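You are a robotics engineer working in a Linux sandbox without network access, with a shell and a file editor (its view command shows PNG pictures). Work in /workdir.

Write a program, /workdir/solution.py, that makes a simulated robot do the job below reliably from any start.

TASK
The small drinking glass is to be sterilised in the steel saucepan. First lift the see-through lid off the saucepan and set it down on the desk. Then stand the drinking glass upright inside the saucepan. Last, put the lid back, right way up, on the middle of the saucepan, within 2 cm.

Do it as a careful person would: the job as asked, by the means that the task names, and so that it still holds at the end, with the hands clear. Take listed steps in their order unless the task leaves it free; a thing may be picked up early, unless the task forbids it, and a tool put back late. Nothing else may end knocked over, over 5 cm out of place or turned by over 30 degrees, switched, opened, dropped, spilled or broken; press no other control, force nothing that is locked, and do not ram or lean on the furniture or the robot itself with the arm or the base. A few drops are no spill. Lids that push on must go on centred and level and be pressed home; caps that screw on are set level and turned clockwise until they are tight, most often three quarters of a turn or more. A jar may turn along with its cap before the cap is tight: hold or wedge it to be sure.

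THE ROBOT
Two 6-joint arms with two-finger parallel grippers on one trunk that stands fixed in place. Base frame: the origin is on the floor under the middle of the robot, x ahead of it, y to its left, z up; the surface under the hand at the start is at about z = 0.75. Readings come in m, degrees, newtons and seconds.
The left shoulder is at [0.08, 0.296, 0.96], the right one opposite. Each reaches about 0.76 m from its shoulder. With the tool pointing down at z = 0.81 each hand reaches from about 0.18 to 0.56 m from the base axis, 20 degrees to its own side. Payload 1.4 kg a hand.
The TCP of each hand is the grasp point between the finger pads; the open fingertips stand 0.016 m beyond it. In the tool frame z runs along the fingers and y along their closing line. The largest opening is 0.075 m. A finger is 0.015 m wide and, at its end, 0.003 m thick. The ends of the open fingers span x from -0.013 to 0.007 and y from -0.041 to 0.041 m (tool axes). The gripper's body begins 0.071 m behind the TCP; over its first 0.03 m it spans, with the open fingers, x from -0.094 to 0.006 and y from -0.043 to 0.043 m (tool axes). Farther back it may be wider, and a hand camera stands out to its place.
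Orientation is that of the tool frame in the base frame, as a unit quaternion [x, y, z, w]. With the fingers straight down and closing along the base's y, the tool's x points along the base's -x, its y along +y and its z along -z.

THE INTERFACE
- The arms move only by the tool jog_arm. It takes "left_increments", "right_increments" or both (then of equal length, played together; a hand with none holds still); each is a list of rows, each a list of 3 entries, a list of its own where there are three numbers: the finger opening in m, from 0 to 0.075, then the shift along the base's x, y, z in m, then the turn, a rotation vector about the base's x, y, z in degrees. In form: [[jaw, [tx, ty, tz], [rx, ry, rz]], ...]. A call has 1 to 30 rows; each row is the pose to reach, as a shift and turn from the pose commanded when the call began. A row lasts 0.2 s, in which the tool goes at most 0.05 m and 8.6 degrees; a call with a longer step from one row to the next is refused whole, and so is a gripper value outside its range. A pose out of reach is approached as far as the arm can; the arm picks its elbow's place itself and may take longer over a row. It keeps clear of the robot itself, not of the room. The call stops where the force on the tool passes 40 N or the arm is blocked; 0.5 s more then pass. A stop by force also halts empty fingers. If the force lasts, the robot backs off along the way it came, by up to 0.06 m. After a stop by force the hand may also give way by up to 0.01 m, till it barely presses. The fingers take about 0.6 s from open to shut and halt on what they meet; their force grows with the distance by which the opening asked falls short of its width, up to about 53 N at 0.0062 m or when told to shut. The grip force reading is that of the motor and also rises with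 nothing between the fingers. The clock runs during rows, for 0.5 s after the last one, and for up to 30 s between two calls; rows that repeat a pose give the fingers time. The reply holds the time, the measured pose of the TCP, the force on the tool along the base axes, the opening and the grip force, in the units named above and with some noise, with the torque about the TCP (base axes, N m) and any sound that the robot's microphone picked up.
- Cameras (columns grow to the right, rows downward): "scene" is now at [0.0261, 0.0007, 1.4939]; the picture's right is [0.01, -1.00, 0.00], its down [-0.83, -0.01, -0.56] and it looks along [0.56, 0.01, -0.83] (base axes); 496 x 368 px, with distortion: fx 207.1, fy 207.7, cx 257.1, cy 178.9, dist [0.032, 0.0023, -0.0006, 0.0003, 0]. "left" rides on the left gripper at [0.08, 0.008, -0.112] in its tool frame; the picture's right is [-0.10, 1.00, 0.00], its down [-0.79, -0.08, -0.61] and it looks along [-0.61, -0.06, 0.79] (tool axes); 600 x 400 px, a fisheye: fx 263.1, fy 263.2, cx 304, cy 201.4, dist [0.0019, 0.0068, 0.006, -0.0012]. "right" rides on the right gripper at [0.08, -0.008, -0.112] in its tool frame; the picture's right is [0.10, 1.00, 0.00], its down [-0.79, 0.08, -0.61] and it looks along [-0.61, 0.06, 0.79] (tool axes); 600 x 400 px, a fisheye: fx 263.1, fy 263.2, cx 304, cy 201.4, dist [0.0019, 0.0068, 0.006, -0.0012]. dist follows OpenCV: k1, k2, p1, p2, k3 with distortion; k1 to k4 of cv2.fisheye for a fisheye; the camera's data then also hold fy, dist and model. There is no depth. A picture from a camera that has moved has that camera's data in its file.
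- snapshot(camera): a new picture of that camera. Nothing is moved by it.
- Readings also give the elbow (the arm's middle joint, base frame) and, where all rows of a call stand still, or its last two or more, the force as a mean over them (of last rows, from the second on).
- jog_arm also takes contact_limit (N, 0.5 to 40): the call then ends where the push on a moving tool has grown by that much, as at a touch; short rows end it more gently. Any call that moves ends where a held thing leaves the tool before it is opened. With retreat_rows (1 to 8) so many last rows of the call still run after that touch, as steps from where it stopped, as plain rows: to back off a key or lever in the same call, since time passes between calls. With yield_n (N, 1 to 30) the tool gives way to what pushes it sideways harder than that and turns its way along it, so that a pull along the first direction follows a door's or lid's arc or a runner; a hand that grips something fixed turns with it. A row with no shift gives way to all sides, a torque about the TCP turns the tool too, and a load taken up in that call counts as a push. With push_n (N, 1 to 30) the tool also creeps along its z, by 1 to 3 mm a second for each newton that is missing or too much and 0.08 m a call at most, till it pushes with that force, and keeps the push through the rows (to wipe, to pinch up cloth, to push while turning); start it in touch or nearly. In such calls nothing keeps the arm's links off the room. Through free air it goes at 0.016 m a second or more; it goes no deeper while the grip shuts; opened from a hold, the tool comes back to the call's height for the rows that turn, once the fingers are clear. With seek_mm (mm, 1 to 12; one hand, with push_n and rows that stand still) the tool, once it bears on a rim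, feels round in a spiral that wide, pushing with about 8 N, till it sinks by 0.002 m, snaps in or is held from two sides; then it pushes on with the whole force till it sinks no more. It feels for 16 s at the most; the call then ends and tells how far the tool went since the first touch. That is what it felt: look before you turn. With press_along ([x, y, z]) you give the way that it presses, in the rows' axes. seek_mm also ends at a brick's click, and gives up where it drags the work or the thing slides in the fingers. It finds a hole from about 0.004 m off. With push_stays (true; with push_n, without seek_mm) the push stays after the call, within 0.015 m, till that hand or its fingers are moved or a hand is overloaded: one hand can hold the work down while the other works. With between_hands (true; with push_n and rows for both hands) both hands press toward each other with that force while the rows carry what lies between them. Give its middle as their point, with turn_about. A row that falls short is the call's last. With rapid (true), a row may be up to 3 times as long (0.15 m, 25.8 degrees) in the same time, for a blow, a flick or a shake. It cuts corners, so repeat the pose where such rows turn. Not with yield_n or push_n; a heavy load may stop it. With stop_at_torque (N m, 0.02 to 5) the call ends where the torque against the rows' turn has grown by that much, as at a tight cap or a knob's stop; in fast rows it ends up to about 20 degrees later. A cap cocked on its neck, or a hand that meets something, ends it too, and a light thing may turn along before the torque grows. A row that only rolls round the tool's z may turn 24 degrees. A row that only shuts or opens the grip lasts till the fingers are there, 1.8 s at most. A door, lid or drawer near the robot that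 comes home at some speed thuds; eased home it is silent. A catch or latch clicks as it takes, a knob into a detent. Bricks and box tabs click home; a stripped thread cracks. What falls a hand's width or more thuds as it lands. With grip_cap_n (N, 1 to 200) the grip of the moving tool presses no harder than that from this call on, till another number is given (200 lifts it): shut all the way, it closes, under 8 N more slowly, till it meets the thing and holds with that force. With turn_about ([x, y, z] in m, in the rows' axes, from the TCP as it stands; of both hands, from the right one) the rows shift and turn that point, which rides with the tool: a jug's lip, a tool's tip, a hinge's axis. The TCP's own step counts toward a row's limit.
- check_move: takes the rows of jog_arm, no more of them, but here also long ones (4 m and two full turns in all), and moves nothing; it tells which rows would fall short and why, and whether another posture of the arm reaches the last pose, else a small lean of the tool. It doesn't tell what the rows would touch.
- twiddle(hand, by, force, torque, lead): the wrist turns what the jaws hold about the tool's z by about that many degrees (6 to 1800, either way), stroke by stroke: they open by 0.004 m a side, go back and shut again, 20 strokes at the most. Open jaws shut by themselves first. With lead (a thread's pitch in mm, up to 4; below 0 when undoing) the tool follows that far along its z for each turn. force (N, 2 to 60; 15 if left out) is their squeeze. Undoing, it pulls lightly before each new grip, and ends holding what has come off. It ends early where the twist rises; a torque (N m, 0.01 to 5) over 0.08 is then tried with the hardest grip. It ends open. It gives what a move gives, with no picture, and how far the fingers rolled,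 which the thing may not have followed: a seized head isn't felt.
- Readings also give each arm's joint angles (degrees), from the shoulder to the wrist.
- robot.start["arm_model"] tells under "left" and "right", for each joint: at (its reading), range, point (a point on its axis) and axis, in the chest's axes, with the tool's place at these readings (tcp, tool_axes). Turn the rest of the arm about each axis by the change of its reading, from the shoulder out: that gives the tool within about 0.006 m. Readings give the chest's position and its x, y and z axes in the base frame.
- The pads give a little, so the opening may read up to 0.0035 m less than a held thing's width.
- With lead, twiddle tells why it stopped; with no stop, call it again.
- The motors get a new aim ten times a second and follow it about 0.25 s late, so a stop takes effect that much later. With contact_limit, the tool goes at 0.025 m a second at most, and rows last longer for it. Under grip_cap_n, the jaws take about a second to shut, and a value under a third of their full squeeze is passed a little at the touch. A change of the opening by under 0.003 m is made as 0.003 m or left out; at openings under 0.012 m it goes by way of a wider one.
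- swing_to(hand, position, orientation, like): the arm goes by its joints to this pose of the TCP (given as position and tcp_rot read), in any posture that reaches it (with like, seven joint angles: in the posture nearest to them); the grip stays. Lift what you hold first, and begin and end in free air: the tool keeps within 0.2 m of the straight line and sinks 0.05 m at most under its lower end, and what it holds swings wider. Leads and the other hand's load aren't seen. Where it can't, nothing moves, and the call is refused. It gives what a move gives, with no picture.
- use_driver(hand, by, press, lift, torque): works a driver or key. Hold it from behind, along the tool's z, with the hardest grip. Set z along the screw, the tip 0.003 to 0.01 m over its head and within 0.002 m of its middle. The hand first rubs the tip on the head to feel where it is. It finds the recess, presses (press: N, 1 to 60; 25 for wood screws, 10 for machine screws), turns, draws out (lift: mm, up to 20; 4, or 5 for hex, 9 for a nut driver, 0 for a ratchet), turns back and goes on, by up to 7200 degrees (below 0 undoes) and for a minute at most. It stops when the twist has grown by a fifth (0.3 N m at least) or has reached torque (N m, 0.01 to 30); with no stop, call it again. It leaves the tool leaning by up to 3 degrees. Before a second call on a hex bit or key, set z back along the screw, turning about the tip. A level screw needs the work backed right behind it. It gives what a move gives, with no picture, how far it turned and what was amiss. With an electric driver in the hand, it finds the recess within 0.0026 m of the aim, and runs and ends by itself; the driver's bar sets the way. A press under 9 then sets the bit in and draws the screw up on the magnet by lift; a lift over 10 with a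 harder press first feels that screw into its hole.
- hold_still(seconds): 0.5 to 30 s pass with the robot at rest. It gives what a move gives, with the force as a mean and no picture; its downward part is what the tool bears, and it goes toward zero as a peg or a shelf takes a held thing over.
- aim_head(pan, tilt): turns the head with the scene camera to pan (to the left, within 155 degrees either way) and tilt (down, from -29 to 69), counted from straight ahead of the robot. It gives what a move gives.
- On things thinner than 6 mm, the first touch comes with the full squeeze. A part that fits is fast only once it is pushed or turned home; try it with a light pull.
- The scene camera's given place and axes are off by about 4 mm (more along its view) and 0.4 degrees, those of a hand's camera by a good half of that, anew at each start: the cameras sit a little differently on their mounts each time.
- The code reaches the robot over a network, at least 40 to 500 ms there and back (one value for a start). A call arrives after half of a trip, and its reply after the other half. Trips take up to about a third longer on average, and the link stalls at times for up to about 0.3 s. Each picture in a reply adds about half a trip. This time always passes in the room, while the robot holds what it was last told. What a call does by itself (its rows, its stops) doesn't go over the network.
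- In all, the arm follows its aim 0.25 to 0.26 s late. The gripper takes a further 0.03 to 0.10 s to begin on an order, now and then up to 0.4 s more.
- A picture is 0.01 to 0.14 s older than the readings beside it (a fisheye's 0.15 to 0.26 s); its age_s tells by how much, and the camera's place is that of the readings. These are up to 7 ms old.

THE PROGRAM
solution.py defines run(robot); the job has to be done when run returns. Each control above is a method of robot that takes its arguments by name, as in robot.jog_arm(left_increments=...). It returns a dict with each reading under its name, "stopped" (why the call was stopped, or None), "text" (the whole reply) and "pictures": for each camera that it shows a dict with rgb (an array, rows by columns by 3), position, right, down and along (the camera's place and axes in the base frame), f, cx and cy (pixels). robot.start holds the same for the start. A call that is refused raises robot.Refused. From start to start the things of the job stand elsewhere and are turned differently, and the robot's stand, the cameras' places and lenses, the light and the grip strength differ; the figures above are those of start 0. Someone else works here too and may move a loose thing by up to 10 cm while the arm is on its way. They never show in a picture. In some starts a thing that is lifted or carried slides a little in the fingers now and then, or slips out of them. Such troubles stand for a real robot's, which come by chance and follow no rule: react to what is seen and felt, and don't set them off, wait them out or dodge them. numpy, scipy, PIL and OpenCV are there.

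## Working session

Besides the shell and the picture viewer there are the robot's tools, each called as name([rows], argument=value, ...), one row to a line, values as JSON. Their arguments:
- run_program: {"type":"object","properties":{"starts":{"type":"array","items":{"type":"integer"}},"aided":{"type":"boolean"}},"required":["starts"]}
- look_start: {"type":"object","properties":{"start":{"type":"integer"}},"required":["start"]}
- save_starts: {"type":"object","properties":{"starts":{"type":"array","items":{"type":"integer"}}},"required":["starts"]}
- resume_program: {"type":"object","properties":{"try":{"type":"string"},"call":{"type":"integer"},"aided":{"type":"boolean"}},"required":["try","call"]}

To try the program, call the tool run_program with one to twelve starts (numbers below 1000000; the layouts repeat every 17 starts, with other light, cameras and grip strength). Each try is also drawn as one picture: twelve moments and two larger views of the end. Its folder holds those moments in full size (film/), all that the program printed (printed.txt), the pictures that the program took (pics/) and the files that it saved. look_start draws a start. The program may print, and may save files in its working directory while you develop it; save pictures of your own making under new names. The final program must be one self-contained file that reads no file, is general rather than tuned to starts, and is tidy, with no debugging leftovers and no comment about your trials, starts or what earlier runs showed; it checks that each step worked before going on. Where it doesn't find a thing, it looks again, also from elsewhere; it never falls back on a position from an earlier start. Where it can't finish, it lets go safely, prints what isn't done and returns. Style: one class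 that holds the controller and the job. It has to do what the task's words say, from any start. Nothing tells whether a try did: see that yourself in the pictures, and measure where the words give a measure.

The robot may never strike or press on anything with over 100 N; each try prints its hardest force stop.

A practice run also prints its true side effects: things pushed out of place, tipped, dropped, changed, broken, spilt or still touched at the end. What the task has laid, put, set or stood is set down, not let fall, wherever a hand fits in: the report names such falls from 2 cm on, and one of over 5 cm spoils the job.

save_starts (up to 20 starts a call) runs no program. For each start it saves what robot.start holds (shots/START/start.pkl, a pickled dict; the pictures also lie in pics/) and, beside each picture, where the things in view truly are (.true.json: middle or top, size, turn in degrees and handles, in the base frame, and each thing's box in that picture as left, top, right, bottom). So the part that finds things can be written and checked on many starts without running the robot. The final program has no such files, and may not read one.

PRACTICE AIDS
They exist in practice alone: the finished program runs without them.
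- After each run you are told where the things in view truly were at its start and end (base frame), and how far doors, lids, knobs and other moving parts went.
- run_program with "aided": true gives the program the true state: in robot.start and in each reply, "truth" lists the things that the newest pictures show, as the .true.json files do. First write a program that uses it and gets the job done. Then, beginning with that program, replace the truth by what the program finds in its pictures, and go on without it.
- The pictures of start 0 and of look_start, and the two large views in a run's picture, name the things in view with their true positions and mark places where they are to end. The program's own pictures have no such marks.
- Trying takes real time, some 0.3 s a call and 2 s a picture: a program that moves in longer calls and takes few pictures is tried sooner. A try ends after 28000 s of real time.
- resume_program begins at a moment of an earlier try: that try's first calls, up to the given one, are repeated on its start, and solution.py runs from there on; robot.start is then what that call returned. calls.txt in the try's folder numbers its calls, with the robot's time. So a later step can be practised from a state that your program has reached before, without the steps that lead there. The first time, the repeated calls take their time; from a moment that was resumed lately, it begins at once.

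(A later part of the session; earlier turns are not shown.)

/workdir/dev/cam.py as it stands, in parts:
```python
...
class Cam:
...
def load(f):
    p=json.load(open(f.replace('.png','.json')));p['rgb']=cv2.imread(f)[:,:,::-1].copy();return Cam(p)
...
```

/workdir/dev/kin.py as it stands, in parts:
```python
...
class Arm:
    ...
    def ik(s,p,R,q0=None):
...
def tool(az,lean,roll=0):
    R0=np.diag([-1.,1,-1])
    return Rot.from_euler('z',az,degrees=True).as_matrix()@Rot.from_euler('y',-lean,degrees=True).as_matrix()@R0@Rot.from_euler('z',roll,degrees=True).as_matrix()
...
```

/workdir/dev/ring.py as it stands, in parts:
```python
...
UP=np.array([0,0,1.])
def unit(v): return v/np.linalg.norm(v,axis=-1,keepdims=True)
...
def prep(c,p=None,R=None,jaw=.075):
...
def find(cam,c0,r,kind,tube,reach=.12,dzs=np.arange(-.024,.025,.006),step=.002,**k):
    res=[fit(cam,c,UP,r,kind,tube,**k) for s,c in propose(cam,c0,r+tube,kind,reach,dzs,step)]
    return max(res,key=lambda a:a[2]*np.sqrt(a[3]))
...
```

View /workdir/dev/a.png

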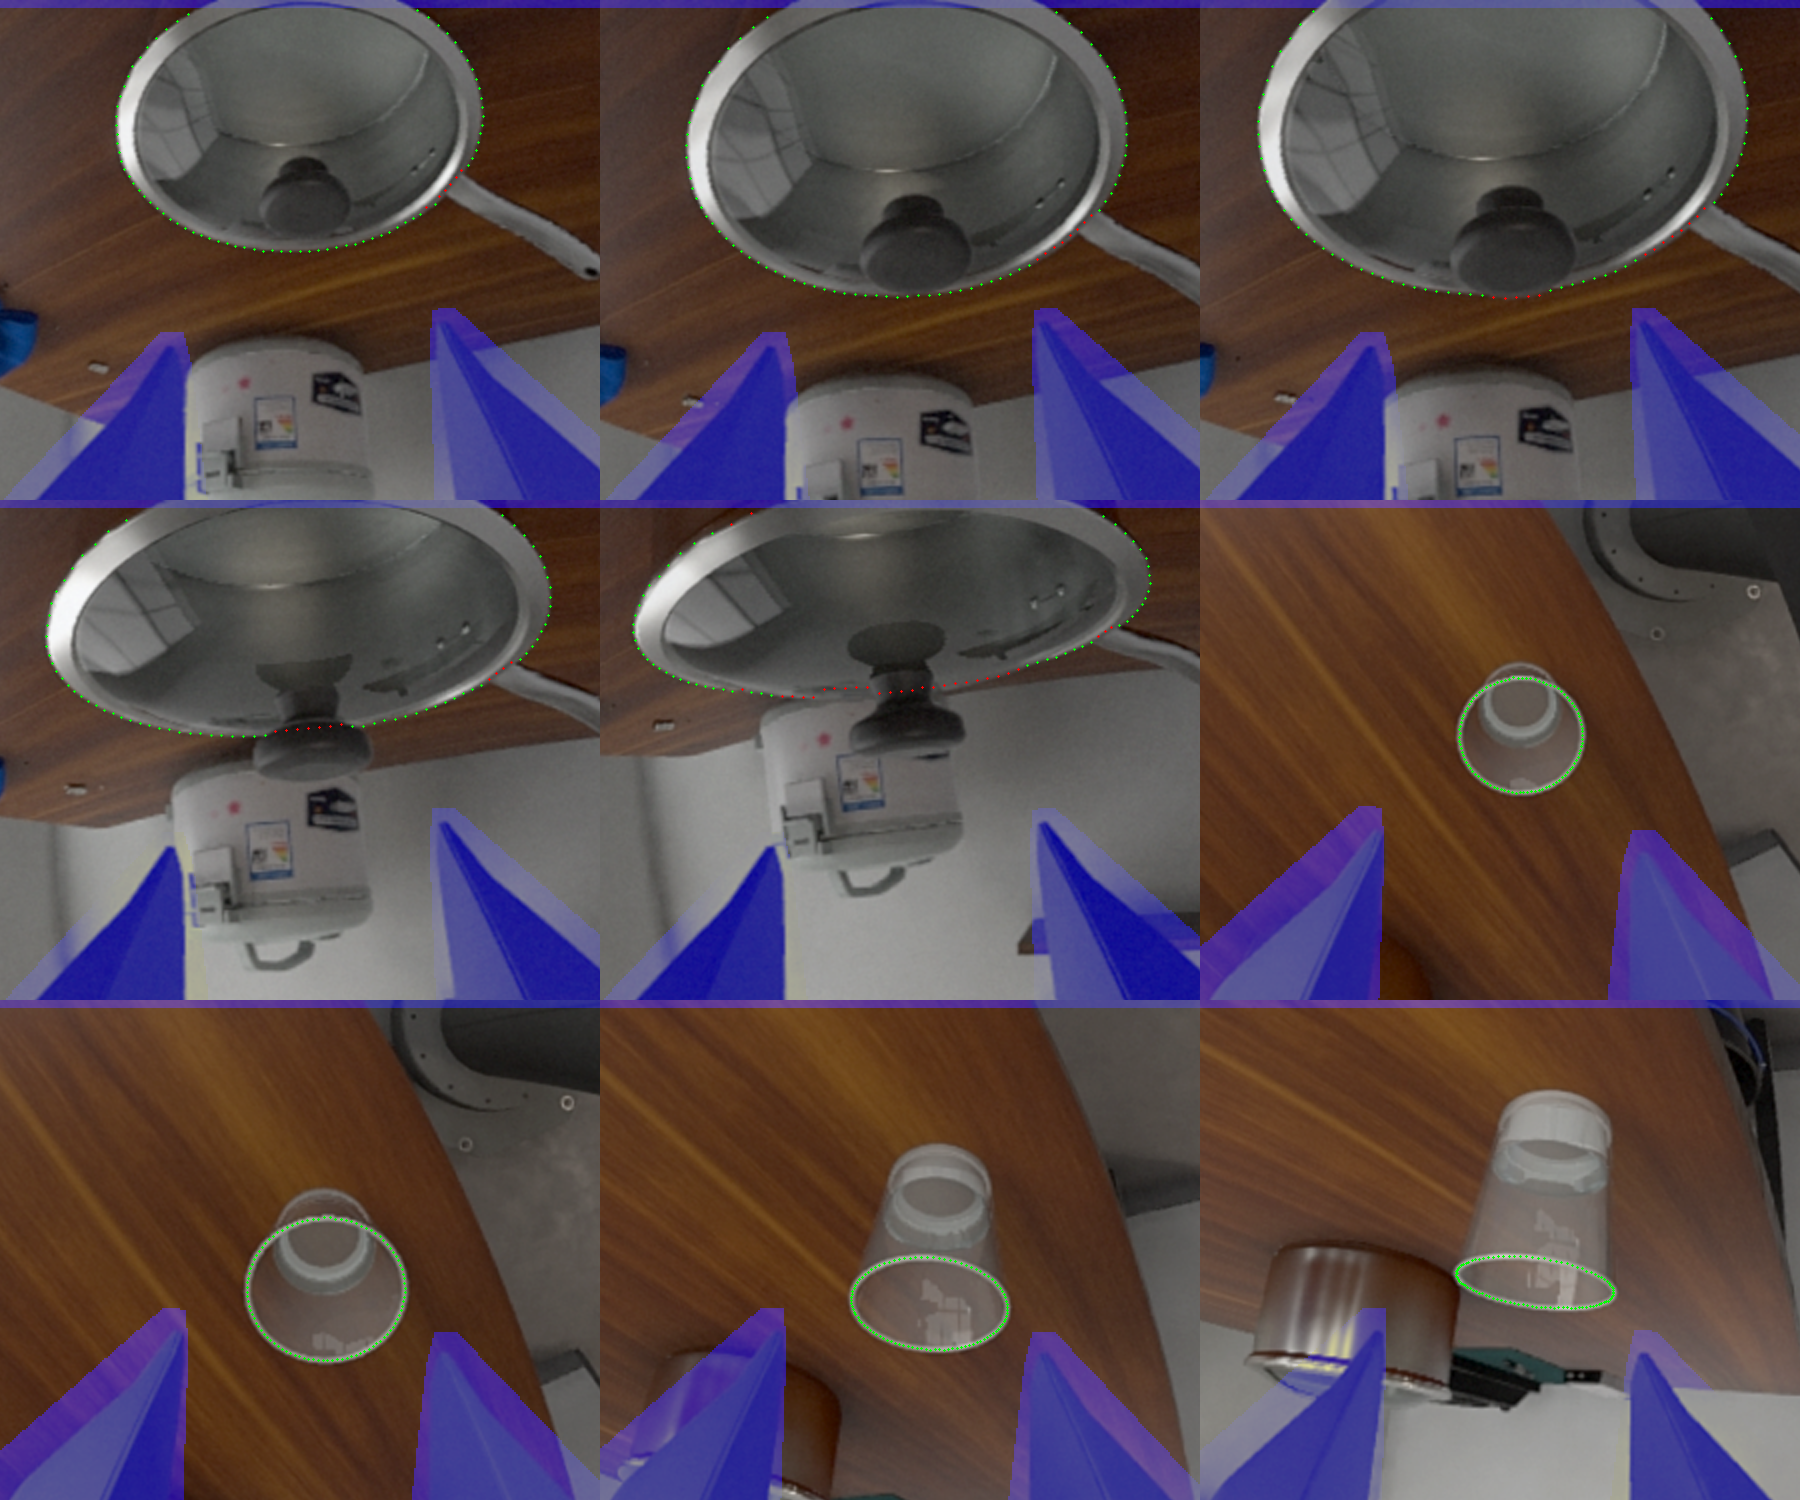

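```bash
cd /workdir && cat > dev/proto_main.py <<'E'
np.set_printoptions(precision=4,suppress=True,linewidth=200)
PARK={'left':([0.2,0.38,1.0],20),'right':([0.2,-0.36,1.0],-20)}
SH={'left':np.array([.06,.3]),'right':np.array([.06,-.3])}
class C:
    def __init__(s,robot):
        s.r=robot; s.st=dict(robot.start); s.log=[]; s.jaw={'left':.075,'right':.075}
        s.truth={}; s.upd(robot.start); s.cmd={h:s.pose(h) for h in SH}
        s.arm={h:Arm(robot.start['arm_model'][h],np.array(robot.start['chest position'])) for h in SH}
    def upd(s,r):
        s.st.update(r)
        for x in r.get('truth') or []:
            if 'centre' in x: s.truth[x['name']]=x
    def call(s,name,**k):
        r=getattr(s.r,name)(**k); s.upd(r)
        if r['stopped']: print('STOPPED',r['stopped'],r['text'])
        return r
    def pose(s,h): return np.array(s.st[h+'_position']),Rot.from_quat(s.st[h+'_tcp_rot']).as_matrix()
    def go(s,h,p,R,v=.03,w=6,fix=0,**k):
        p=np.array(p,float);aim=(p,R)
        for it in range(fix+1):
            p0,R0=s.cmd[h]; d=aim[0]-p0; rv=Rot.from_matrix(aim[1]@R0.T).as_rotvec(degrees=True)
            n=int(min(29,max(1,np.ceil(np.linalg.norm(d)/v),np.ceil(np.linalg.norm(rv)/w))))
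            rows=[[s.jaw[h],(d*k/n).tolist(),(rv*k/n).tolist()] for k in range(1,n+1)]
            r=s.call('jog_arm',**{h+'_increments':rows+rows[-1:]},**k)
            s.cmd[h]=s.pose(h) if r['stopped'] else aim
            e=s.pose(h)[0]-p;er=Rot.from_matrix(s.pose(h)[1]@R.T).as_rotvec(degrees=True)
            print('  go',h,p,'err mm',(e*1000).round(1),er.round(1),'cmd-read',((aim[0]-s.pose(h)[0])*1000).round(1),'F',s.st[h+'_contact_force'],'w',s.st[h+'_gripper_width'],s.st[h+'_gripper_force'])
            if np.linalg.norm(e)<.002 or r['stopped']:break
            aim=(aim[0]-e*.8,aim[1])
    def grip(s,h,j,n=5,**k):
        s.jaw[h]=j;s.call('jog_arm',**{h+'_increments':[[j,[0,0,0],[0,0,0]]]*n},**k)
        print('  grip',j,s.st[h+'_gripper_width'],s.st[h+'_gripper_force'],s.pose(h)[0])
    def snap(s,cam,tag):
        r=s.call('snapshot',camera=cam);p=r['pictures'][cam]
        s.log.append(dict(tag=tag,cam=cam,pic=p,st={k:v for k,v in s.st.items() if k not in('pictures','text','arm_model')},truth=dict(s.truth),now=r.get('truth')))
        print('snap',tag,[(x['name'],x['centre'],x['tilt']) for x in r.get('truth') or [] if 'centre' in x and ('sauce' in x['name'] or 'glass' in x['name'])])
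        c=Cam(p)
        if cam!='scene': prep(c,*s.pose(cam),s.st[cam+'_gripper_width'])
        return c
    def see(s,h,what,c0,tag,reach=.04,cam=None):
        c=cam or s.snap(h,tag);P,R=s.pose(h)
        f=find(c,c0,.028,'ridge',0,reach=reach,step=.0015) if what=='glass' else find(c,c0,.086,'edge',.003,reach=reach,step=.003)
        print('  see',what,f[0],f[1],round(f[2],2),round(f[3],2),'rel',f[0]-P)
        return f[0],f[1]
    def T(s,n):
        x=s.truth[n];return np.r_[x['centre'][:2],x['foot_top_z'][1]]
    def lean(s,h,pts):
        for lean in range(20,61,5):
            if all(s.arm[h].ik(p+.015*np.r_[unit(p[:2]-SH[h]),0],s.ori(h,p,lean),[s.arm[h].at[0],30,70,60,90,0])[1]<1e-3 for p in pts):return lean
        return 61
    def ori(s,h,p,lean):
        d=p[:2]-SH[h];return tool(np.degrees(np.arctan2(d[1],d[0])),lean)
    def park(s,h):
        p,R=s.cmd[h]
        s.go(h,PARK[h][0],tool(PARK[h][1],0))
    def pick(s,h,what,ring,lean,up,tag):
        R=s.ori(h,ring,lean);off=np.array([0,0,up])
        back=np.r_[-unit(ring[:2]-SH[h])*.03,.06]
        s.go(h,ring+off+back+[0,0,.02],R)
        c,n=s.see(h,what,ring,tag+'_far',.12)
        R=Rot.align_vectors([n],[UP])[0].as_matrix()@R
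        s.go(h,c+n*up+back*.6,R)
        c,n=s.see(h,what,c,tag+'_near')
        s.go(h,c+n*up+.002*R[:,0],R,v=.01,fix=3)
        c,n=s.see(h,what,c,tag+'_at')
        s.grip(h,0.,8,grip_cap_n=30 if what=='glass' else 200)
        c,n=s.see(h,what,c,tag+'_shut')
        rel=c-s.pose(h)[0]
        s.go(h,s.cmd[h][0]+back*[.3,.3,.7],R,v=.01)
        c,n=s.see(h,what,s.pose(h)[0]+rel,tag+'_lifted')
        return c-s.pose(h)[0],R@s.ori(h,ring,lean).T
    def job(s):
        for h in SH:s.park(h)
        s.call('aim_head',pan=0,tilt=55);s.snap('scene','first')
        knob=s.T('saucepan lid')-[0,0,.007];g=s.T('small glass')
        h=min(SH,key=lambda h:np.linalg.norm(knob[:2]-SH[h]))
        lean=s.lean(h,[knob+[0,0,.03]]);print('lid hand',h,lean)
        rel,E=s.pick(h,'lid',knob-[0,0,.04],lean,.04,'lid')
        spot=np.array([.38,.40,.802] if h=='left' else [.36,-.38,.802])
        if np.linalg.norm(spot[:2]-knob[:2])<.4 and abs(s.truth['saucepan']['yaw']-125)<40 and h=='left': spot[1]=.45
        R=E@s.ori(h,spot,lean)
        s.go(h,spot+[0,0,.14],R);s.go(h,spot+[0,0,.03],R)
        s.see(h,'lid',s.pose(h)[0]-[0,0,.04],'lid_over_desk')
        for z in (.01,0,-.005,-.01):s.go(h,spot+[0,0,z],R,v=.005)
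        s.see(h,'lid',s.pose(h)[0]-[0,0,.04],'lid_on_desk')
        s.grip(h,.075);s.go(h,spot+[0,0,.08],R,v=.02);s.snap(h,'lid_left')
        s.go(h,spot+[0,0,.16],R);s.park(h);s.snap('scene','second')
        pan=np.r_[knob[:2],.847];g=s.T('small glass')
        gh=min(SH,key=lambda h:s.lean(h,[g,pan+[0,0,.06]-np.r_[unit(pan[:2]-SH[h])*.02,0]])+.01*np.linalg.norm(g[:2]-SH[h]))
        gl=s.lean(gh,[g,pan+[0,0,.06]-np.r_[unit(pan[:2]-SH[gh])*.02,0]]);print('glass hand',gh,gl)
        rel,E2=s.pick(gh,'glass',g,gl,-.012,'glass')
        s.go(gh,np.r_[s.cmd[gh][0][:2],.935],s.cmd[gh][1])
        R=E2@s.ori(gh,pan,gl);u=np.r_[unit(pan[:2]-SH[gh]),0]
        s.go(gh,pan+[0,0,.088]-u*.07,R)
        cam=s.snap(gh,'glass_over_pan');c,n=s.see(gh,'pan',pan,'',.05,cam);gc,gn=s.see(gh,'glass',s.pose(gh)[0]+rel,'',.02,cam);rel=gc-s.pose(gh)[0]
        s.go(gh,c-rel+n*.07-u*.02,R,v=.015)
        s.go(gh,c-rel+n*.02-u*.005,R,v=.01,fix=1)
        cam=s.snap(gh,'glass_in_pan');c,n=s.see(gh,'pan',c,'',.03,cam);gc,gn=s.see(gh,'glass',s.pose(gh)[0]+rel,'',.02,cam)
        for z in (-.01,-.02,-.025,-.03):s.go(gh,c-rel+n*z,R,v=.005)
        cam=s.snap(gh,'glass_down');s.see(gh,'pan',c,'',.03,cam);s.see(gh,'glass',s.pose(gh)[0]+rel,'',.02,cam)
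        s.grip(gh,.07,grip_cap_n=200)
        s.go(gh,s.cmd[gh][0]+[0,0,.05]-u*.005,R,v=.01);s.go(gh,s.cmd[gh][0]+[0,0,.08]-u*.03,R)
        s.snap(gh,'glass_left');s.jaw[gh]=.075;s.park(gh);s.snap('scene','third')
        k2=s.T('saucepan lid')-[0,0,.007]
        s.go(h,k2+[0,0,.16],s.ori(h,k2,lean))
        rel,E=s.pick(h,'lid',k2-[0,0,.04],lean,.04,'lid2')
        s.go(h,np.r_[s.cmd[h][0][:2],.94],s.cmd[h][1])
        R=E@s.ori(h,pan,lean);u=np.r_[unit(pan[:2]-SH[h]),0]
        s.go(h,pan+[0,0,.10]-u*.12,R)
        cam=s.snap(h,'lid_before_pan');c,n=s.see(h,'pan',pan,'',.05,cam)
        s.go(h,c+n*.085-u*.01,R,fix=1)
        cam=s.snap(h,'lid_over_pan');c2,n2=s.see(h,'pan',c,'',.02,cam);lc,ln=s.see(h,'lid',s.pose(h)[0]-[0,0,.04],'',.02,cam);rel=lc-s.pose(h)[0]
        s.go(h,c-rel+n*.022,R,v=.005,fix=2);s.snap(h,'lid_just_over')
        d=s.cmd[h][0]
        for z in (-.01,-.02,-.025,-.03):s.go(h,d+n*z,R,v=.005)
        s.see(h,'lid',s.pose(h)[0]+rel,'lid_down')
        s.grip(h,.075);s.go(h,s.cmd[h][0]+[0,0,.07]-u*.04,R,v=.02);s.see(h,'lid',c,'lid_back')
        s.park(h);s.snap('scene','last')
def run(robot):
    c=C(robot)
    try: c.job()
    finally: pickle.dump(c.log,open('log.pkl','wb'))
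E
cat > dev/mkproto.sh <<'E'
(cat dev/cam.py dev/ring.py; sed '/^if __name__/,$d' dev/kin.py; cat dev/proto_main.py) > solution.py
E
sh dev/mkproto.sh
```

```text
(no output)
```

run_program(starts=[0], aided=true)

```text
start 0: the program ran to its end; ended at 115 s after 89 calls; force stops 0; side effects: none; picture: runs/004_start0/film.png
truly, at the start (base frame, m): saucepan lid middle [0.572, 0.131, 0.865], turned 38.0 degrees; repair desk top [0.672, 0.1, 0.75], turned -90.0 degrees; small glass middle [0.314, 0.006, 0.786], turned -21.0 degrees; saucepan top [0.572, 0.131, 0.755], turned 38.0 degrees; saucepan middle [0.638, 0.182, 0.799], turned 38.0 degrees
truly, at the end (base frame, m): saucepan lid middle [0.431, 0.465, 0.779], turned 75.0 degrees; repair desk top [0.672, 0.1, 0.75], turned -90.0 degrees; small glass middle [0.578, 0.131, 0.791], turned 9.0 degrees; saucepan top [0.571, 0.131, 0.755], turned 38.0 degrees; saucepan middle [0.637, 0.182, 0.799], turned 38.0 degrees
truly, parts that move: lid latch turns from 0 (shut) to 60 (open) degrees: -0 at the start, -0 to -0 on the way, -0 at the end; cook lever slides from 0 (shut) to 12 (open) mm: -0 at the start, -0 to -0 on the way, -0 at the end
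0.8361] [ 0.054  -0.0112  0.9985] 0.99 0.83 rel [ 0.107  -0.0342 -0.1114]
  go left [0.5602 0.138  0.9209] err mm [ 1.8 -0.4  7.1] [-0.2 -0.8  0.2] cmd-read [-1.8  0.4 -7.1] F [-3.3, 1.1, -0.4] w 0.0 40.6
  go left [0.5602 0.138  0.9209] err mm [-1.1  0.1 -5.2] [0.1 0.1 0.2] cmd-read [-0.4  0.1 -0.4] F [2.3, -0.8, 0.5] w 0.0 41.1
snap lid_over_pan [('saucepan lid', [0.431, 0.465, 0.779], 0), ('small glass', [0.578, 0.131, 0.791], 0), ('saucepan', [0.637, 0.182, 0.799], 0)]
  see pan [0.5686 0.1337 0.8402] [ 0.0468 -0.0052  0.9989] 1.0 0.8 rel [ 0.0095 -0.0044 -0.0755]
  see lid [0.5686 0.1337 0.8402] [ 0.047  -0.0056  0.9989] 0.99 0.8 rel [ 0.0095 -0.0044 -0.0755]
  go left [0.5568 0.1399 0.9335] err mm [ 0.3 -0.5 -3. ] [0.1 0.2 0.2] cmd-read [-0.3  0.5  3. ] F [1.0, 0.3, -0.8] w 0.0 41.0
  go left [0.5568 0.1399 0.9335] err mm [-0.7 -0.  -1.5] [0.2 0.5 0.2] cmd-read [0.4 0.4 4. ] F [-2.1, 0.7, -1.3] w 0.0 41.0
snap lid_just_over [('saucepan lid', [0.431, 0.465, 0.779], 0), ('small glass', [0.578, 0.131, 0.791], 0), ('saucepan', [0.637, 0.182, 0.799], 0)]
  go left [0.556  0.1404 0.926 ] err mm [-0.4  0.4 -5.6] [0.2 0.7 0.2] cmd-read [ 0.4 -0.4  5.6] F [6.5, -2.5, 1.0] w 0.0 41.1
  go left [0.5555 0.1406 0.916 ] err mm [-0.9  0.2 -6.3] [0.3 0.8 0.2] cmd-read [ 0.9 -0.2  6.3] F [7.1, -2.0, 0.5] w 0.0 40.6
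  go left [0.5552 0.1406 0.911 ] err mm [ 1.  -0.2 -3.8] [0.2 0.6 0.1] cmd-read [-1.   0.2  3.8] F [6.6, -2.3, 1.1] w 0.0 40.6
  go left [0.5549 0.1407 0.906 ] err mm [-1.5  0.2 -7.9] [0.4 1.  0.1] cmd-read [ 1.5 -0.2  7.9] F [7.1, -2.2, -0.5] w 0.0 40.8
snap lid_down [('saucepan lid', [0.431, 0.465, 0.779], 0), ('small glass', [0.578, 0.131, 0.791], 0), ('saucepan', [0.637, 0.182, 0.799], 0)]
  see lid [0.5692 0.1344 0.8403] [ 0.0502 -0.0059  0.9987] 1.0 0.88 rel [ 0.0158 -0.0065 -0.0578]
  grip 0.075 0.0746 0.0 [0.5532 0.1405 0.8978]
  go left [0.5169 0.1532 0.976 ] err mm [ 0.5 -0.6 -9.6] [0.3 1.  0.1] cmd-read [-0.5  0.6  9.6] F [0.6, -0.9, -1.1] w 0.0746 0.1
snap lid_back [('saucepan lid', [0.431, 0.465, 0.779], 0), ('small glass', [0.578, 0.131, 0.791], 0), ('saucepan', [0.637, 0.182, 0.799], 0)]
  see lid [0.5661 0.1363 0.8398] [ 0.0495 -0.0055  0.9988] 1.0 1.0 rel [ 0.0487 -0.0163 -0.1266]
  go left [0.2  0.38 1.  ] err mm [ 2.5 -0.6  0.3] [-0.1 -0.4  0.1] cmd-read [-2.5  0.6 -0.3] F [2.1, 0.6, 0.9] w 0.0746 0.1
snap last [('saucepan lid', [0.431, 0.465, 0.779], 0), ('small glass', [0.578, 0.131, 0.791], 0), ('saucepan', [0.637, 0.182, 0.799], 0)]
```

```bash
cd /workdir; cut -c1-210 runs/004_start0/printed.txt | head -130
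```

```text
  go left [0.2  0.38 1.  ] err mm [ 0.4  1.4 -0.4] [0.1 0.2 0.3] cmd-read [-0.4 -1.4  0.4] F [2.6, 0.0, 2.4] w 0.075 0.1
  go right [ 0.2  -0.36  1.  ] err mm [-0.4 -0.1  0.3] [-0.4 -0.2 -0.1] cmd-read [ 0.4  0.1 -0.3] F [0.3, 0.7, -0.4] w 0.075 0.1
snap first [('saucepan lid', [0.572, 0.131, 0.865], 0), ('small glass', [0.314, 0.006, 0.786], 0), ('saucepan', [0.638, 0.182, 0.799], 0)]
lid hand left 25
  go left [0.5435 0.1404 0.968 ] err mm [-1.1  2.1  2.1] [-0.2 -0.3  0.3] cmd-read [ 1.1 -2.1 -2.1] F [-7.7, 2.6, -2.9] w 0.075 0.1
snap lid_far [('saucepan lid', [0.572, 0.131, 0.865], 0), ('small glass', [0.314, 0.006, 0.786], 0), ('saucepan', [0.638, 0.182, 0.799], 0)]
  see lid [0.5666 0.1342 0.8447] [ 0.0459 -0.0032  0.9989] 0.96 0.84 rel [ 0.0242 -0.0083 -0.1254]
  go left [0.5514 0.1397 0.9206] err mm [-0.7 -1.1  7.1] [-0.  -0.5 -0. ] cmd-read [ 0.7  1.1 -7.1] F [-5.4, 2.4, -1.3] w 0.075 0.0
snap lid_near [('saucepan lid', [0.572, 0.131, 0.865], 0), ('small glass', [0.314, 0.006, 0.786], 0), ('saucepan', [0.638, 0.182, 0.799], 0)]
  see lid [0.5686 0.1348 0.8447] [ 0.0476 -0.0028  0.9989] 0.96 0.93 rel [ 0.0179 -0.0038 -0.083 ]
  go left [0.5688 0.1353 0.8839] err mm [-2.3 -0.6  3.7] [0.1 0.  0.1] cmd-read [ 2.3  0.6 -3.7] F [-12.5, 4.1, -2.6] w 0.075 0.1
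  go left [0.5688 0.1353 0.8839] err mm [-0.7 -0.9  1.3] [0.1 0.  0.1] cmd-read [ 2.5  1.4 -4.2] F [-7.2, 1.8, -1.3] w 0.075 0.1
snap lid_at [('saucepan lid', [0.572, 0.131, 0.865], 0), ('small glass', [0.314, 0.006, 0.786], 0), ('saucepan', [0.638, 0.182, 0.799], 0)]
  see lid [0.571  0.1347 0.8448] [ 0.0456 -0.0047  0.9989] 0.77 0.78 rel [ 0.0029  0.0003 -0.0404]
  grip 0.0 0.0403 52.6 [0.5694 0.1347 0.8859]
snap lid_shut [('saucepan lid', [0.572, 0.13, 0.865], 0), ('small glass', [0.314, 0.006, 0.786], 0), ('saucepan', [0.638, 0.182, 0.799], 0)]
  see lid [0.5707 0.1336 0.8449] [ 0.0547 -0.0051  0.9985] 0.81 0.75 rel [ 0.0013 -0.0011 -0.041 ]
  go left [0.562  0.1386 0.923 ] err mm [ -7.6   2.2 -24.8] [1.2 3.1 0.2] cmd-read [ 7.6 -2.2 24.8] F [1.9, -0.9, -4.2] w 0.0403 53.1
snap lid_lifted [('saucepan lid', [0.556, 0.136, 0.876], 1), ('small glass', [0.314, 0.006, 0.786], 0), ('saucepan', [0.637, 0.182, 0.799], 0)]
  see lid [0.5548 0.1401 0.8568] [ 0.0654 -0.0104  0.9978] 0.78 0.77 rel [ 0.0004 -0.0007 -0.0414]
  go left [0.38  0.4   0.942] err mm [-6.5  1.3 -8.4] [-0.4  2.1  0.2] cmd-read [ 6.5 -1.3  8.4] F [3.9, 0.5, -2.2] w 0.0402 52.2
  go left [0.38  0.4   0.832] err mm [-7.8  0.2 -3. ] [-0.3  1.7  0.1] cmd-read [ 7.8 -0.2  3. ] F [-0.5, -0.2, -1.0] w 0.0402 52.6
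snap lid_over_desk [('saucepan lid', [0.377, 0.405, 0.809], 2), ('small glass', [0.314, 0.006, 0.786], 0), ('saucepan', [0.637, 0.182, 0.799], 0)]
  see lid [0.3738 0.4016 0.7873] [ 0.0264 -0.0194  0.9995] 0.88 0.75 rel [ 0.0016  0.0014 -0.0417]
  go left [0.38  0.4   0.812] err mm [-7.6 -0.4 -2.6] [-0.3  1.6 -0. ] cmd-read [7.6 0.4 2.6] F [-0.6, 1.0, -1.2] w 0.0402 52.1
  go left [0.38  0.4   0.802] err mm [-7.7 -0.5  0.1] [-0.3  1.5 -0. ] cmd-read [ 7.7  0.5 -0.1] F [-0.2, 0.1, 0.9] w 0.0402 52.8
  go left [0.38  0.4   0.797] err mm [-5.3 -0.2  2.4] [-0.3  1.  -0.1] cmd-read [ 5.3  0.2 -2.4] F [-0.5, 1.1, 2.7] w 0.0402 52.3
  go left [0.38  0.4   0.792] err mm [-1.9 -0.6  6.3] [-0.5  0.2 -0.2] cmd-read [ 1.9  0.6 -6.3] F [-2.4, 1.1, 5.4] w 0.0402 52.2
snap lid_on_desk [('saucepan lid', [0.382, 0.404, 0.779], 0), ('small glass', [0.314, 0.006, 0.786], 0), ('saucepan', [0.637, 0.182, 0.799], 0)]
  see lid [0.3785 0.3995 0.7568] [0.0593 0.0083 0.9982] 0.79 0.75 rel [ 0.0004  0.0001 -0.0415]
  grip 0.075 0.075 0.0 [0.3808 0.4008 0.7945]
  go left [0.38  0.4   0.882] err mm [-1.8 -0.2 -3.4] [-0.4  0.4 -0.1] cmd-read [1.8 0.2 3.4] F [1.7, 0.5, -0.1] w 0.075 0.1
snap lid_left [('saucepan lid', [0.382, 0.404, 0.779], 0), ('small glass', [0.314, 0.006, 0.786], 0), ('saucepan', [0.637, 0.182, 0.799], 0)]
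  go left [0.38  0.4   0.962] err mm [-2.  -1.2 -3.6] [-0.3  0.5 -0.2] cmd-read [2.  1.2 3.6] F [0.8, 1.2, -1.5] w 0.075 0.1
  go left [0.2  0.38 1.  ] err mm [ 2.9 -0.8  0.2] [-0.1 -0.2  0. ] cmd-read [-2.9  0.8 -0.2] F [2.2, 0.1, 1.8] w 0.075 0.1
snap second [('saucepan lid', [0.382, 0.404, 0.779], 0), ('small glass', [0.314, 0.006, 0.786], 0), ('saucepan', [0.637, 0.182, 0.799], 0)]
glass hand left 20
  go left [0.2944 0.0287 0.89  ] err mm [ 0.4  2.1 -1.3] [-0.1  0.4  0.3] cmd-read [-0.4 -2.1  1.3] F [-1.0, 2.2, 0.1] w 0.075 0.1
snap glass_far [('saucepan lid', [0.382, 0.404, 0.779], 0), ('small glass', [0.314, 0.006, 0.786], 0), ('saucepan', [0.637, 0.182, 0.799], 0)]
  see glass [0.314  0.0127 0.8208] [ 0.0367 -0.0144  0.9992] 1.0 1.0 rel [ 0.0192 -0.0181 -0.0679]
  go left [0.3018 0.0265 0.8448] err mm [ 1.7 -2.7  4.4] [-0.4 -0.7 -0.1] cmd-read [-1.7  2.7 -4.4] F [-0.6, -0.4, 1.7] w 0.075 0.1
snap glass_near [('saucepan lid', [0.382, 0.404, 0.779], 0), ('small glass', [0.314, 0.006, 0.786], 0), ('saucepan', [0.637, 0.182, 0.799], 0)]
  see glass [0.316  0.0126 0.8213] [ 0.0404 -0.0119  0.9991] 1.0 1.0 rel [ 0.0125 -0.0112 -0.0279]
  go left [0.3142 0.0142 0.8087] err mm [-2.8  1.4  1. ] [0.2 0.1 0.1] cmd-read [ 2.8 -1.4 -1. ] F [-3.1, 1.6, -0.4] w 0.075 0.0
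  go left [0.3142 0.0142 0.8087] err mm [-0.7 -0.5  0.5] [ 0.2 -0.   0.1] cmd-read [ 3.  -0.7 -1.2] F [-2.8, 1.8, 1.0] w 0.075 0.0
snap glass_at [('saucepan lid', [0.382, 0.404, 0.779], 0), ('small glass', [0.314, 0.006, 0.786], 0), ('saucepan', [0.637, 0.182, 0.799], 0)]
  see glass [0.3167 0.011  0.8222] [ 0.0448 -0.0086  0.999 ] 1.0 1.0 rel [ 0.0032 -0.0027  0.013 ]
  grip 0.0 0.0552 25.9 [0.3156 0.0121 0.8099]
snap glass_shut [('saucepan lid', [0.382, 0.404, 0.779], 0), ('small glass', [0.314, 0.006, 0.786], 0), ('saucepan', [0.637, 0.182, 0.799], 0)]
  see glass [0.3164 0.0101 0.8223] [ 0.0443 -0.0113  0.999 ] 1.0 0.54 rel [ 0.0008 -0.002   0.0124]
  go left [0.3106 0.0198 0.85  ] err mm [-3.7  3.1 -8. ] [1.1 1.  0. ] cmd-read [ 3.7 -3.1  8. ] F [-0.1, 0.1, -2.4] w 0.0552 26.7
snap glass_lifted [('saucepan lid', [0.382, 0.404, 0.779], 0), ('small glass', [0.304, 0.016, 0.818], 2), ('saucepan', [0.637, 0.182, 0.799], 0)]
  see glass [0.3078 0.0205 0.8546] [ 0.0592 -0.0272  0.9979] 0.98 0.54 rel [ 0.0009 -0.0024  0.0126]
  go left [0.3106 0.0198 0.935 ] err mm [-1.9  2.9 -9.3] [ 1.1  0.9 -0. ] cmd-read [ 1.9 -2.9  9.3] F [0.0, -0.2, -3.2] w 0.0552 26.6
  go left [0.5055 0.1529 0.935 ] err mm [-3.4  0.4 -0.4] [-0.2  0.2 -0.3] cmd-read [ 3.4 -0.4  0.4] F [-6.1, 2.6, -2.9] w 0.0552 26.5
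snap glass_over_pan [('saucepan lid', [0.382, 0.404, 0.779], 0), ('small glass', [0.502, 0.149, 0.913], 1), ('saucepan', [0.637, 0.182, 0.799], 0)]
  see pan [0.567  0.1376 0.8392] [ 0.0571 -0.008   0.9983] 0.98 0.83 rel [ 0.0649 -0.0157 -0.0954]
  see glass [0.5016 0.1526 0.9484] [ 0.0486 -0.0199  0.9986] 0.98 0.54 rel [-0.0005 -0.0007  0.0138]
  go left [0.5525 0.144  0.8952] err mm [-2.1 -1.6 -0. ] [-0.2  0.2  0.1] cmd-read [2.1 1.6 0. ] F [-5.0, 1.5, -1.5] w 0.0552 26.1
  go left [0.5639 0.1397 0.8453] err mm [-1.5 -1.1  3.4] [-0.2 -0.   0.1] cmd-read [ 1.5  1.1 -3.4] F [-1.9, 1.2, 0.2] w 0.0552 26.4
  go left [0.5639 0.1397 0.8453] err mm [-0.9 -0.7  0.7] [-0.1  0.1  0.1] cmd-read [ 2.   1.5 -3.4] F [-1.5, 1.2, -0.1] w 0.0552 26.4
snap glass_in_pan [('saucepan lid', [0.382, 0.404, 0.779], 0), ('small glass', [0.563, 0.135, 0.823], 1), ('saucepan', [0.637, 0.182, 0.799], 0)]
  see pan [0.5718 0.1341 0.8405] [ 0.0472 -0.0076  0.9989] 0.97 0.74 rel [ 0.0088 -0.0049 -0.0055]
  see glass [0.5635 0.1378 0.8587] [ 0.0407 -0.0212  0.9989] 1.0 0.54 rel [ 0.0005 -0.0012  0.0127]
  go left [0.5718 0.1349 0.8167] err mm [-3.4  0.7  2.3] [ 0.   0.4 -0. ] cmd-read [ 3.4 -0.7 -2.3] F [-4.5, 3.1, -1.1] w 0.0552 26.1
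  go left [0.5713 0.1349 0.8067] err mm [ 1.8 -1.   7. ] [-0.4 -0.7 -0.2] cmd-read [-1.8  1.  -7. ] F [2.8, -1.8, 2.8] w 0.0552 26.1
  go left [0.5711 0.135  0.8017] err mm [ 3.1 -2.  11.7] [-0.4 -0.9 -0.2] cmd-read [ -3.1   2.  -11.7] F [6.4, -1.3, 3.9] w 0.0552 26.2
  go left [0.5708 0.135  0.7967] err mm [ 6.5 -2.6 15.8] [-0.7 -1.8 -0.1] cmd-read [ -6.5   2.6 -15.8] F [5.0, -1.6, 4.0] w 0.055 31.6
snap glass_down [('saucepan lid', [0.382, 0.404, 0.779], 0), ('small glass', [0.578, 0.13, 0.791], 0), ('saucepan', [0.637, 0.182, 0.799], 0)]
  see pan [0.5725 0.1321 0.8396] [ 0.0577 -0.0114  0.9983] 0.89 0.66 rel [-0.0048 -0.0003  0.0271]
  see glass [0.5778 0.1314 0.8257] [ 0.0372 -0.0157  0.9992] 0.98 0.54 rel [ 0.0005 -0.001   0.0132]
  grip 0.07 0.07 0.0 [0.5742 0.1339 0.8066]
  go left [0.5661 0.1366 0.8467] err mm [-2.4  0.7 -9.9] [ 0.1  1.2 -0. ] cmd-read [ 2.4 -0.7  9.9] F [0.3, -0.1, -1.5] w 0.07 0.1
  go left [0.5376 0.146  0.9267] err mm [ -0.5  -1.1 -11.8] [ 0.2  1.3 -0.1] cmd-read [ 0.5  1.1 11.8] F [0.9, 0.6, -1.8] w 0.07 0.1
snap glass_left [('saucepan lid', [0.382, 0.404, 0.779], 0), ('small glass', [0.578, 0.131, 0.791], 0), ('saucepan', [0.637, 0.182, 0.799], 0)]
  go left [0.2  0.38 1.  ] err mm [ 2.  -1.1 -0.1] [ 0.2 -0.2  0. ] cmd-read [-2.   1.1  0.1] F [2.0, -0.5, 1.0] w 0.075 0.0
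snap third [('saucepan lid', [0.382, 0.404, 0.779], 0), ('small glass', [0.578, 0.131, 0.791], 0), ('saucepan', [0.637, 0.182, 0.799], 0)]
  go left [0.382 0.404 0.961] err mm [-5.   0.2  0.1] [-0.1  0.5 -0.2] cmd-read [ 5.  -0.2 -0.1] F [-3.2, -0.1, -1.5] w 0.075 0.0
  go left [0.3535 0.3948 0.881 ] err mm [0.1 0.4 0.8] [-0.2  0.3 -0.4] cmd-read [-0.1 -0.4 -0.8] F [2.2, 1.7, 1.0] w 0.075 0.1
snap lid2_far [('saucepan lid', [0.382, 0.404, 0.779], 0), ('small glass', [0.578, 0.131, 0.791], 0), ('saucepan', [0.637, 0.182, 0.799], 0)]
  see lid [0.3748 0.3986 0.7574] [0.0549 0.0113 0.9984] 0.9 0.83 rel [ 0.0212  0.0034 -0.1244]
  go left [0.3599 0.3935 0.8334] err mm [1.6 1.7 3. ] [-0.2 -0.2 -0.1] cmd-read [-1.6 -1.7 -3. ] F [1.9, -0.6, 0.8] w 0.075 0.1
snap lid2_near [('saucepan lid', [0.431, 0.465, 0.779], 0), ('small glass', [0.578, 0.131, 0.791], 0), ('saucepan', [0.637, 0.182, 0.799], 0)]
  see lid [0.3886 0.4399 0.7646] [-0.0609 -0.0836  0.9946] 0.29 0.9 rel [ 0.0271  0.0447 -0.0718]
  go left [0.3844 0.436  0.8036] err mm [-1.7 -2.4  1. ] [-0.2  0.5  0.2] cmd-read [ 1.7  2.4 -1. ] F [-2.6, -0.8, 2.0] w 0.075 0.0
  go left [0.3844 0.436  0.8036] err mm [-0.6 -0.5 -0.4] [-0.2  0.5  0.2] cmd-read [ 1.9  2.4 -0.3] F [-2.3, -0.9, 0.4] w 0.075 0.2
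snap lid2_at [('saucepan lid', [0.431, 0.465, 0.779], 0), ('small glass', [0.578, 0.131, 0.791], 0), ('saucepan', [0.637, 0.182, 0.799], 0)]
  see lid [0.4251 0.462  0.7558] [0.0588 0.0121 0.9982] 0.86 0.77 rel [ 0.0413  0.0265 -0.0474]
  grip 0.0 0.0 40.9 [0.3852 0.4364 0.8035]
snap lid2_shut [('saucepan lid', [0.431, 0.465, 0.779], 0), ('small glass', [0.578, 0.131, 0.791], 0), ('saucepan', [0.637, 0.182, 0.799], 0)]
  see lid [0.4251 0.462  0.7556] [0.0599 0.0122 0.9981] 1.0 0.81 rel [ 0.0399  0.0256 -0.0479]
  go left [0.3771 0.4351 0.8449] err mm [-2.3 -1.5 -5.3] [-0.1  0.7 -0.1] cmd-read [2.3 1.5 5.3] F [0.0, -1.6, -1.8] w 0.0 40.5
snap lid2_lifted [('saucepan lid', [0.431, 0.465, 0.779], 0), ('small glass', [0.578, 0.131, 0.791], 0), ('saucepan', [0.637, 0.182, 0.799], 0)]
  see lid [0.4234 0.4613 0.7566] [0.0628 0.0132 0.9979] 0.99 0.85 rel [ 0.0486  0.0277 -0.083 ]
  go left [0.3771 0.4351 0.94  ] err mm [-1.5 -1.4 -4.7] [-0.1  0.7 -0.1] cmd-read [1.5 1.4 4.7] F [0.3, -0.6, -2.0] w 0.0 40.9
  go left [0.458  0.1686 0.947 ] err mm [0.1 1.4 0.5] [ 0.  -0.2  0.2] cmd-read [-0.1 -1.4 -0.5] F [-3.5, 1.8, -1.8] w 0.0 41.0
snap lid_before_pan [('saucepan lid', [0.431, 0.465, 0.779], 0), ('small glass', [0.578, 0.131, 0.791], 0), ('saucepan', [0.637, 0.182, 0.799], 0)]
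  see pan [0.5651 0.1358 0.8361] [ 0.054  -0.0112  0.9985] 0.99 0.83 rel [ 0.107  -0.0342 -0.1114]
  go left [0.5602 0.138  0.9209] err mm [ 1.8 -0.4  7.1] [-0.2 -0.8  0.2] cmd-read [-1.8  0.4 -7.1] F [-3.3, 1.1, -0.4] w 0.0 40.6
  go left [0.5602 0.138  0.9209] err mm [-1.1  0.1 -5.2] [0.1 0.1 0.2] cmd-read [-0.4  0.1 -0.4] F [2.3, -0.8, 0.5] w 0.0 41.1
snap lid_over_pan [('saucepan lid', [0.431, 0.465, 0.779], 0), ('small glass', [0.578, 0.131, 0.791], 0), ('saucepan', [0.637, 0.182, 0.799], 0)]
  see pan [0.5686 0.1337 0.8402] [ 0.0468 -0.0052  0.9989] 1.0 0.8 rel [ 0.0095 -0.0044 -0.0755]
  see lid [0.5686 0.1337 0.8402] [ 0.047  -0.0056  0.9989] 0.99 0.8 rel [ 0.0095 -0.0044 -0.0755]
  go left [0.5568 0.1399 0.9335] err mm [ 0.3 -0.5 -3. ] [0.1 0.2 0.2] cmd-read [-0.3  0.5  3. ] F [1.0, 0.3, -0.8] w 0.0 41.0
  go left [0.5568 0.1399 0.9335] err mm [-0.7 -0.  -1.5] [0.2 0.5 0.2] cmd-read [0.4 0.4 4. ] F [-2.1, 0.7, -1.3] w 0.0 41.0
snap lid_just_over [('saucepan lid', [0.431, 0.465, 0.779], 0), ('small glass', [0.578, 0.131, 0.791], 0), ('saucepan', [0.637, 0.182, 0.799], 0)]
  go left [0.556  0.1404 0.926 ] err mm [-0.4  0.4 -5.6] [0.2 0.7 0.2] cmd-read [ 0.4 -0.4  5.6] F [6.5, -2.5, 1.0] w 0.0 41.1
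  go left [0.5555 0.1406 0.916 ] err mm [-0.9  0.2 -6.3] [0.3 0.8 0.2] cmd-read [ 0.9 -0.2  6.3] F [7.1, -2.0, 0.5] w 0.0 40.6
  go left [0.5552 0.1406 0.911 ] err mm [ 1.  -0.2 -3.8] [0.2 0.6 0.1] cmd-read [-1.   0.2  3.8] F [6.6, -2.3, 1.1] w 0.0 40.6
  go left [0.5549 0.1407 0.906 ] err mm [-1.5  0.2 -7.9] [0.4 1.  0.1] cmd-read [ 1.5 -0.2  7.9] F [7.1, -2.2, -0.5] w 0.0 40.8
snap lid_down [('saucepan lid', [0.431, 0.465, 0.779], 0), ('small glass', [0.578, 0.131, 0.791], 0), ('saucepan', [0.637, 0.182, 0.799], 0)]
  see lid [0.5692 0.1344 0.8403] [ 0.0502 -0.0059  0.9987] 1.0 0.88 rel [ 0.0158 -0.0065 -0.0578]
  grip 0.075 0.0746 0.0 [0.5532 0.1405 0.8978]
  go left [0.5169 0.1532 0.976 ] err mm [ 0.5 -0.6 -9.6] [0.3 1.  0.1] cmd-read [-0.5  0.6  9.6] F [0.6, -0.9, -1.1] w 0.0746 0.1
snap lid_back [('saucepan lid', [0.431, 0.465, 0.779], 0), ('small glass', [0.578, 0.131, 0.791], 0), ('saucepan', [0.637, 0.182, 0.799], 0)]
  see lid [0.5661 0.1363 0.8398] [ 0.0495 -0.0055  0.9988] 1.0 1.0 rel [ 0.0487 -0.0163 -0.1266]
  go left [0.2  0.38 1.  ] err mm [ 2.5 -0.6  0.3] [-0.1 -0.4  0.1] cmd-read [-2.5  0.6 -0.3] F [2.1, 0.6, 0.9] w 0.0746 0.1
snap last [('saucepan lid', [0.431, 0.465, 0.779], 0), ('small glass', [0.578, 0.131, 0.791], 0), ('saucepan', [0.637, 0.182, 0.799], 0)]
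```

```bash
cd /workdir && cat > dev/show.py <<'E'
import sys,pickle,cv2,numpy as np
log=pickle.load(open(sys.argv[1]+'/log.pkl','rb'))
sel=sys.argv[2:]
if sel:
    idx=[]
    for s in sel:
        if s.replace('-','').isdigit():
            a=s.split('-');idx+=range(int(a[0]),int(a[-1])+1)
        else: idx+=[i for i,e in enumerate(log) if e['tag']==s]
else: idx=range(len(log))
ims=[]
for i in idx:
    if i>=len(log):continue
    e=log[i];im=e['pic']['rgb'][:,:,::-1]
    im=cv2.resize(im[60:280,80:410],(600,400),interpolation=cv2.INTER_CUBIC) if e['cam']=='scene' else cv2.resize(im[:280,90:510],(600,400),interpolation=cv2.INTER_CUBIC)
    im=(255*(im/255.)**.7).astype(np.uint8);cv2.putText(im,f"{i} {e['tag']} {e['cam']}",(5,390),0,.6,(0,255,255),1);ims.append(im)
while len(ims)%3:ims.append(ims[0]*0)
cv2.imwrite('dev/a.png',np.vstack([np.hstack(ims[i:i+3]) for i in range(0,len(ims),3)]))
E
python3 dev/show.py runs/004_start0 3-8 12-23
```

```text
(no output)
```

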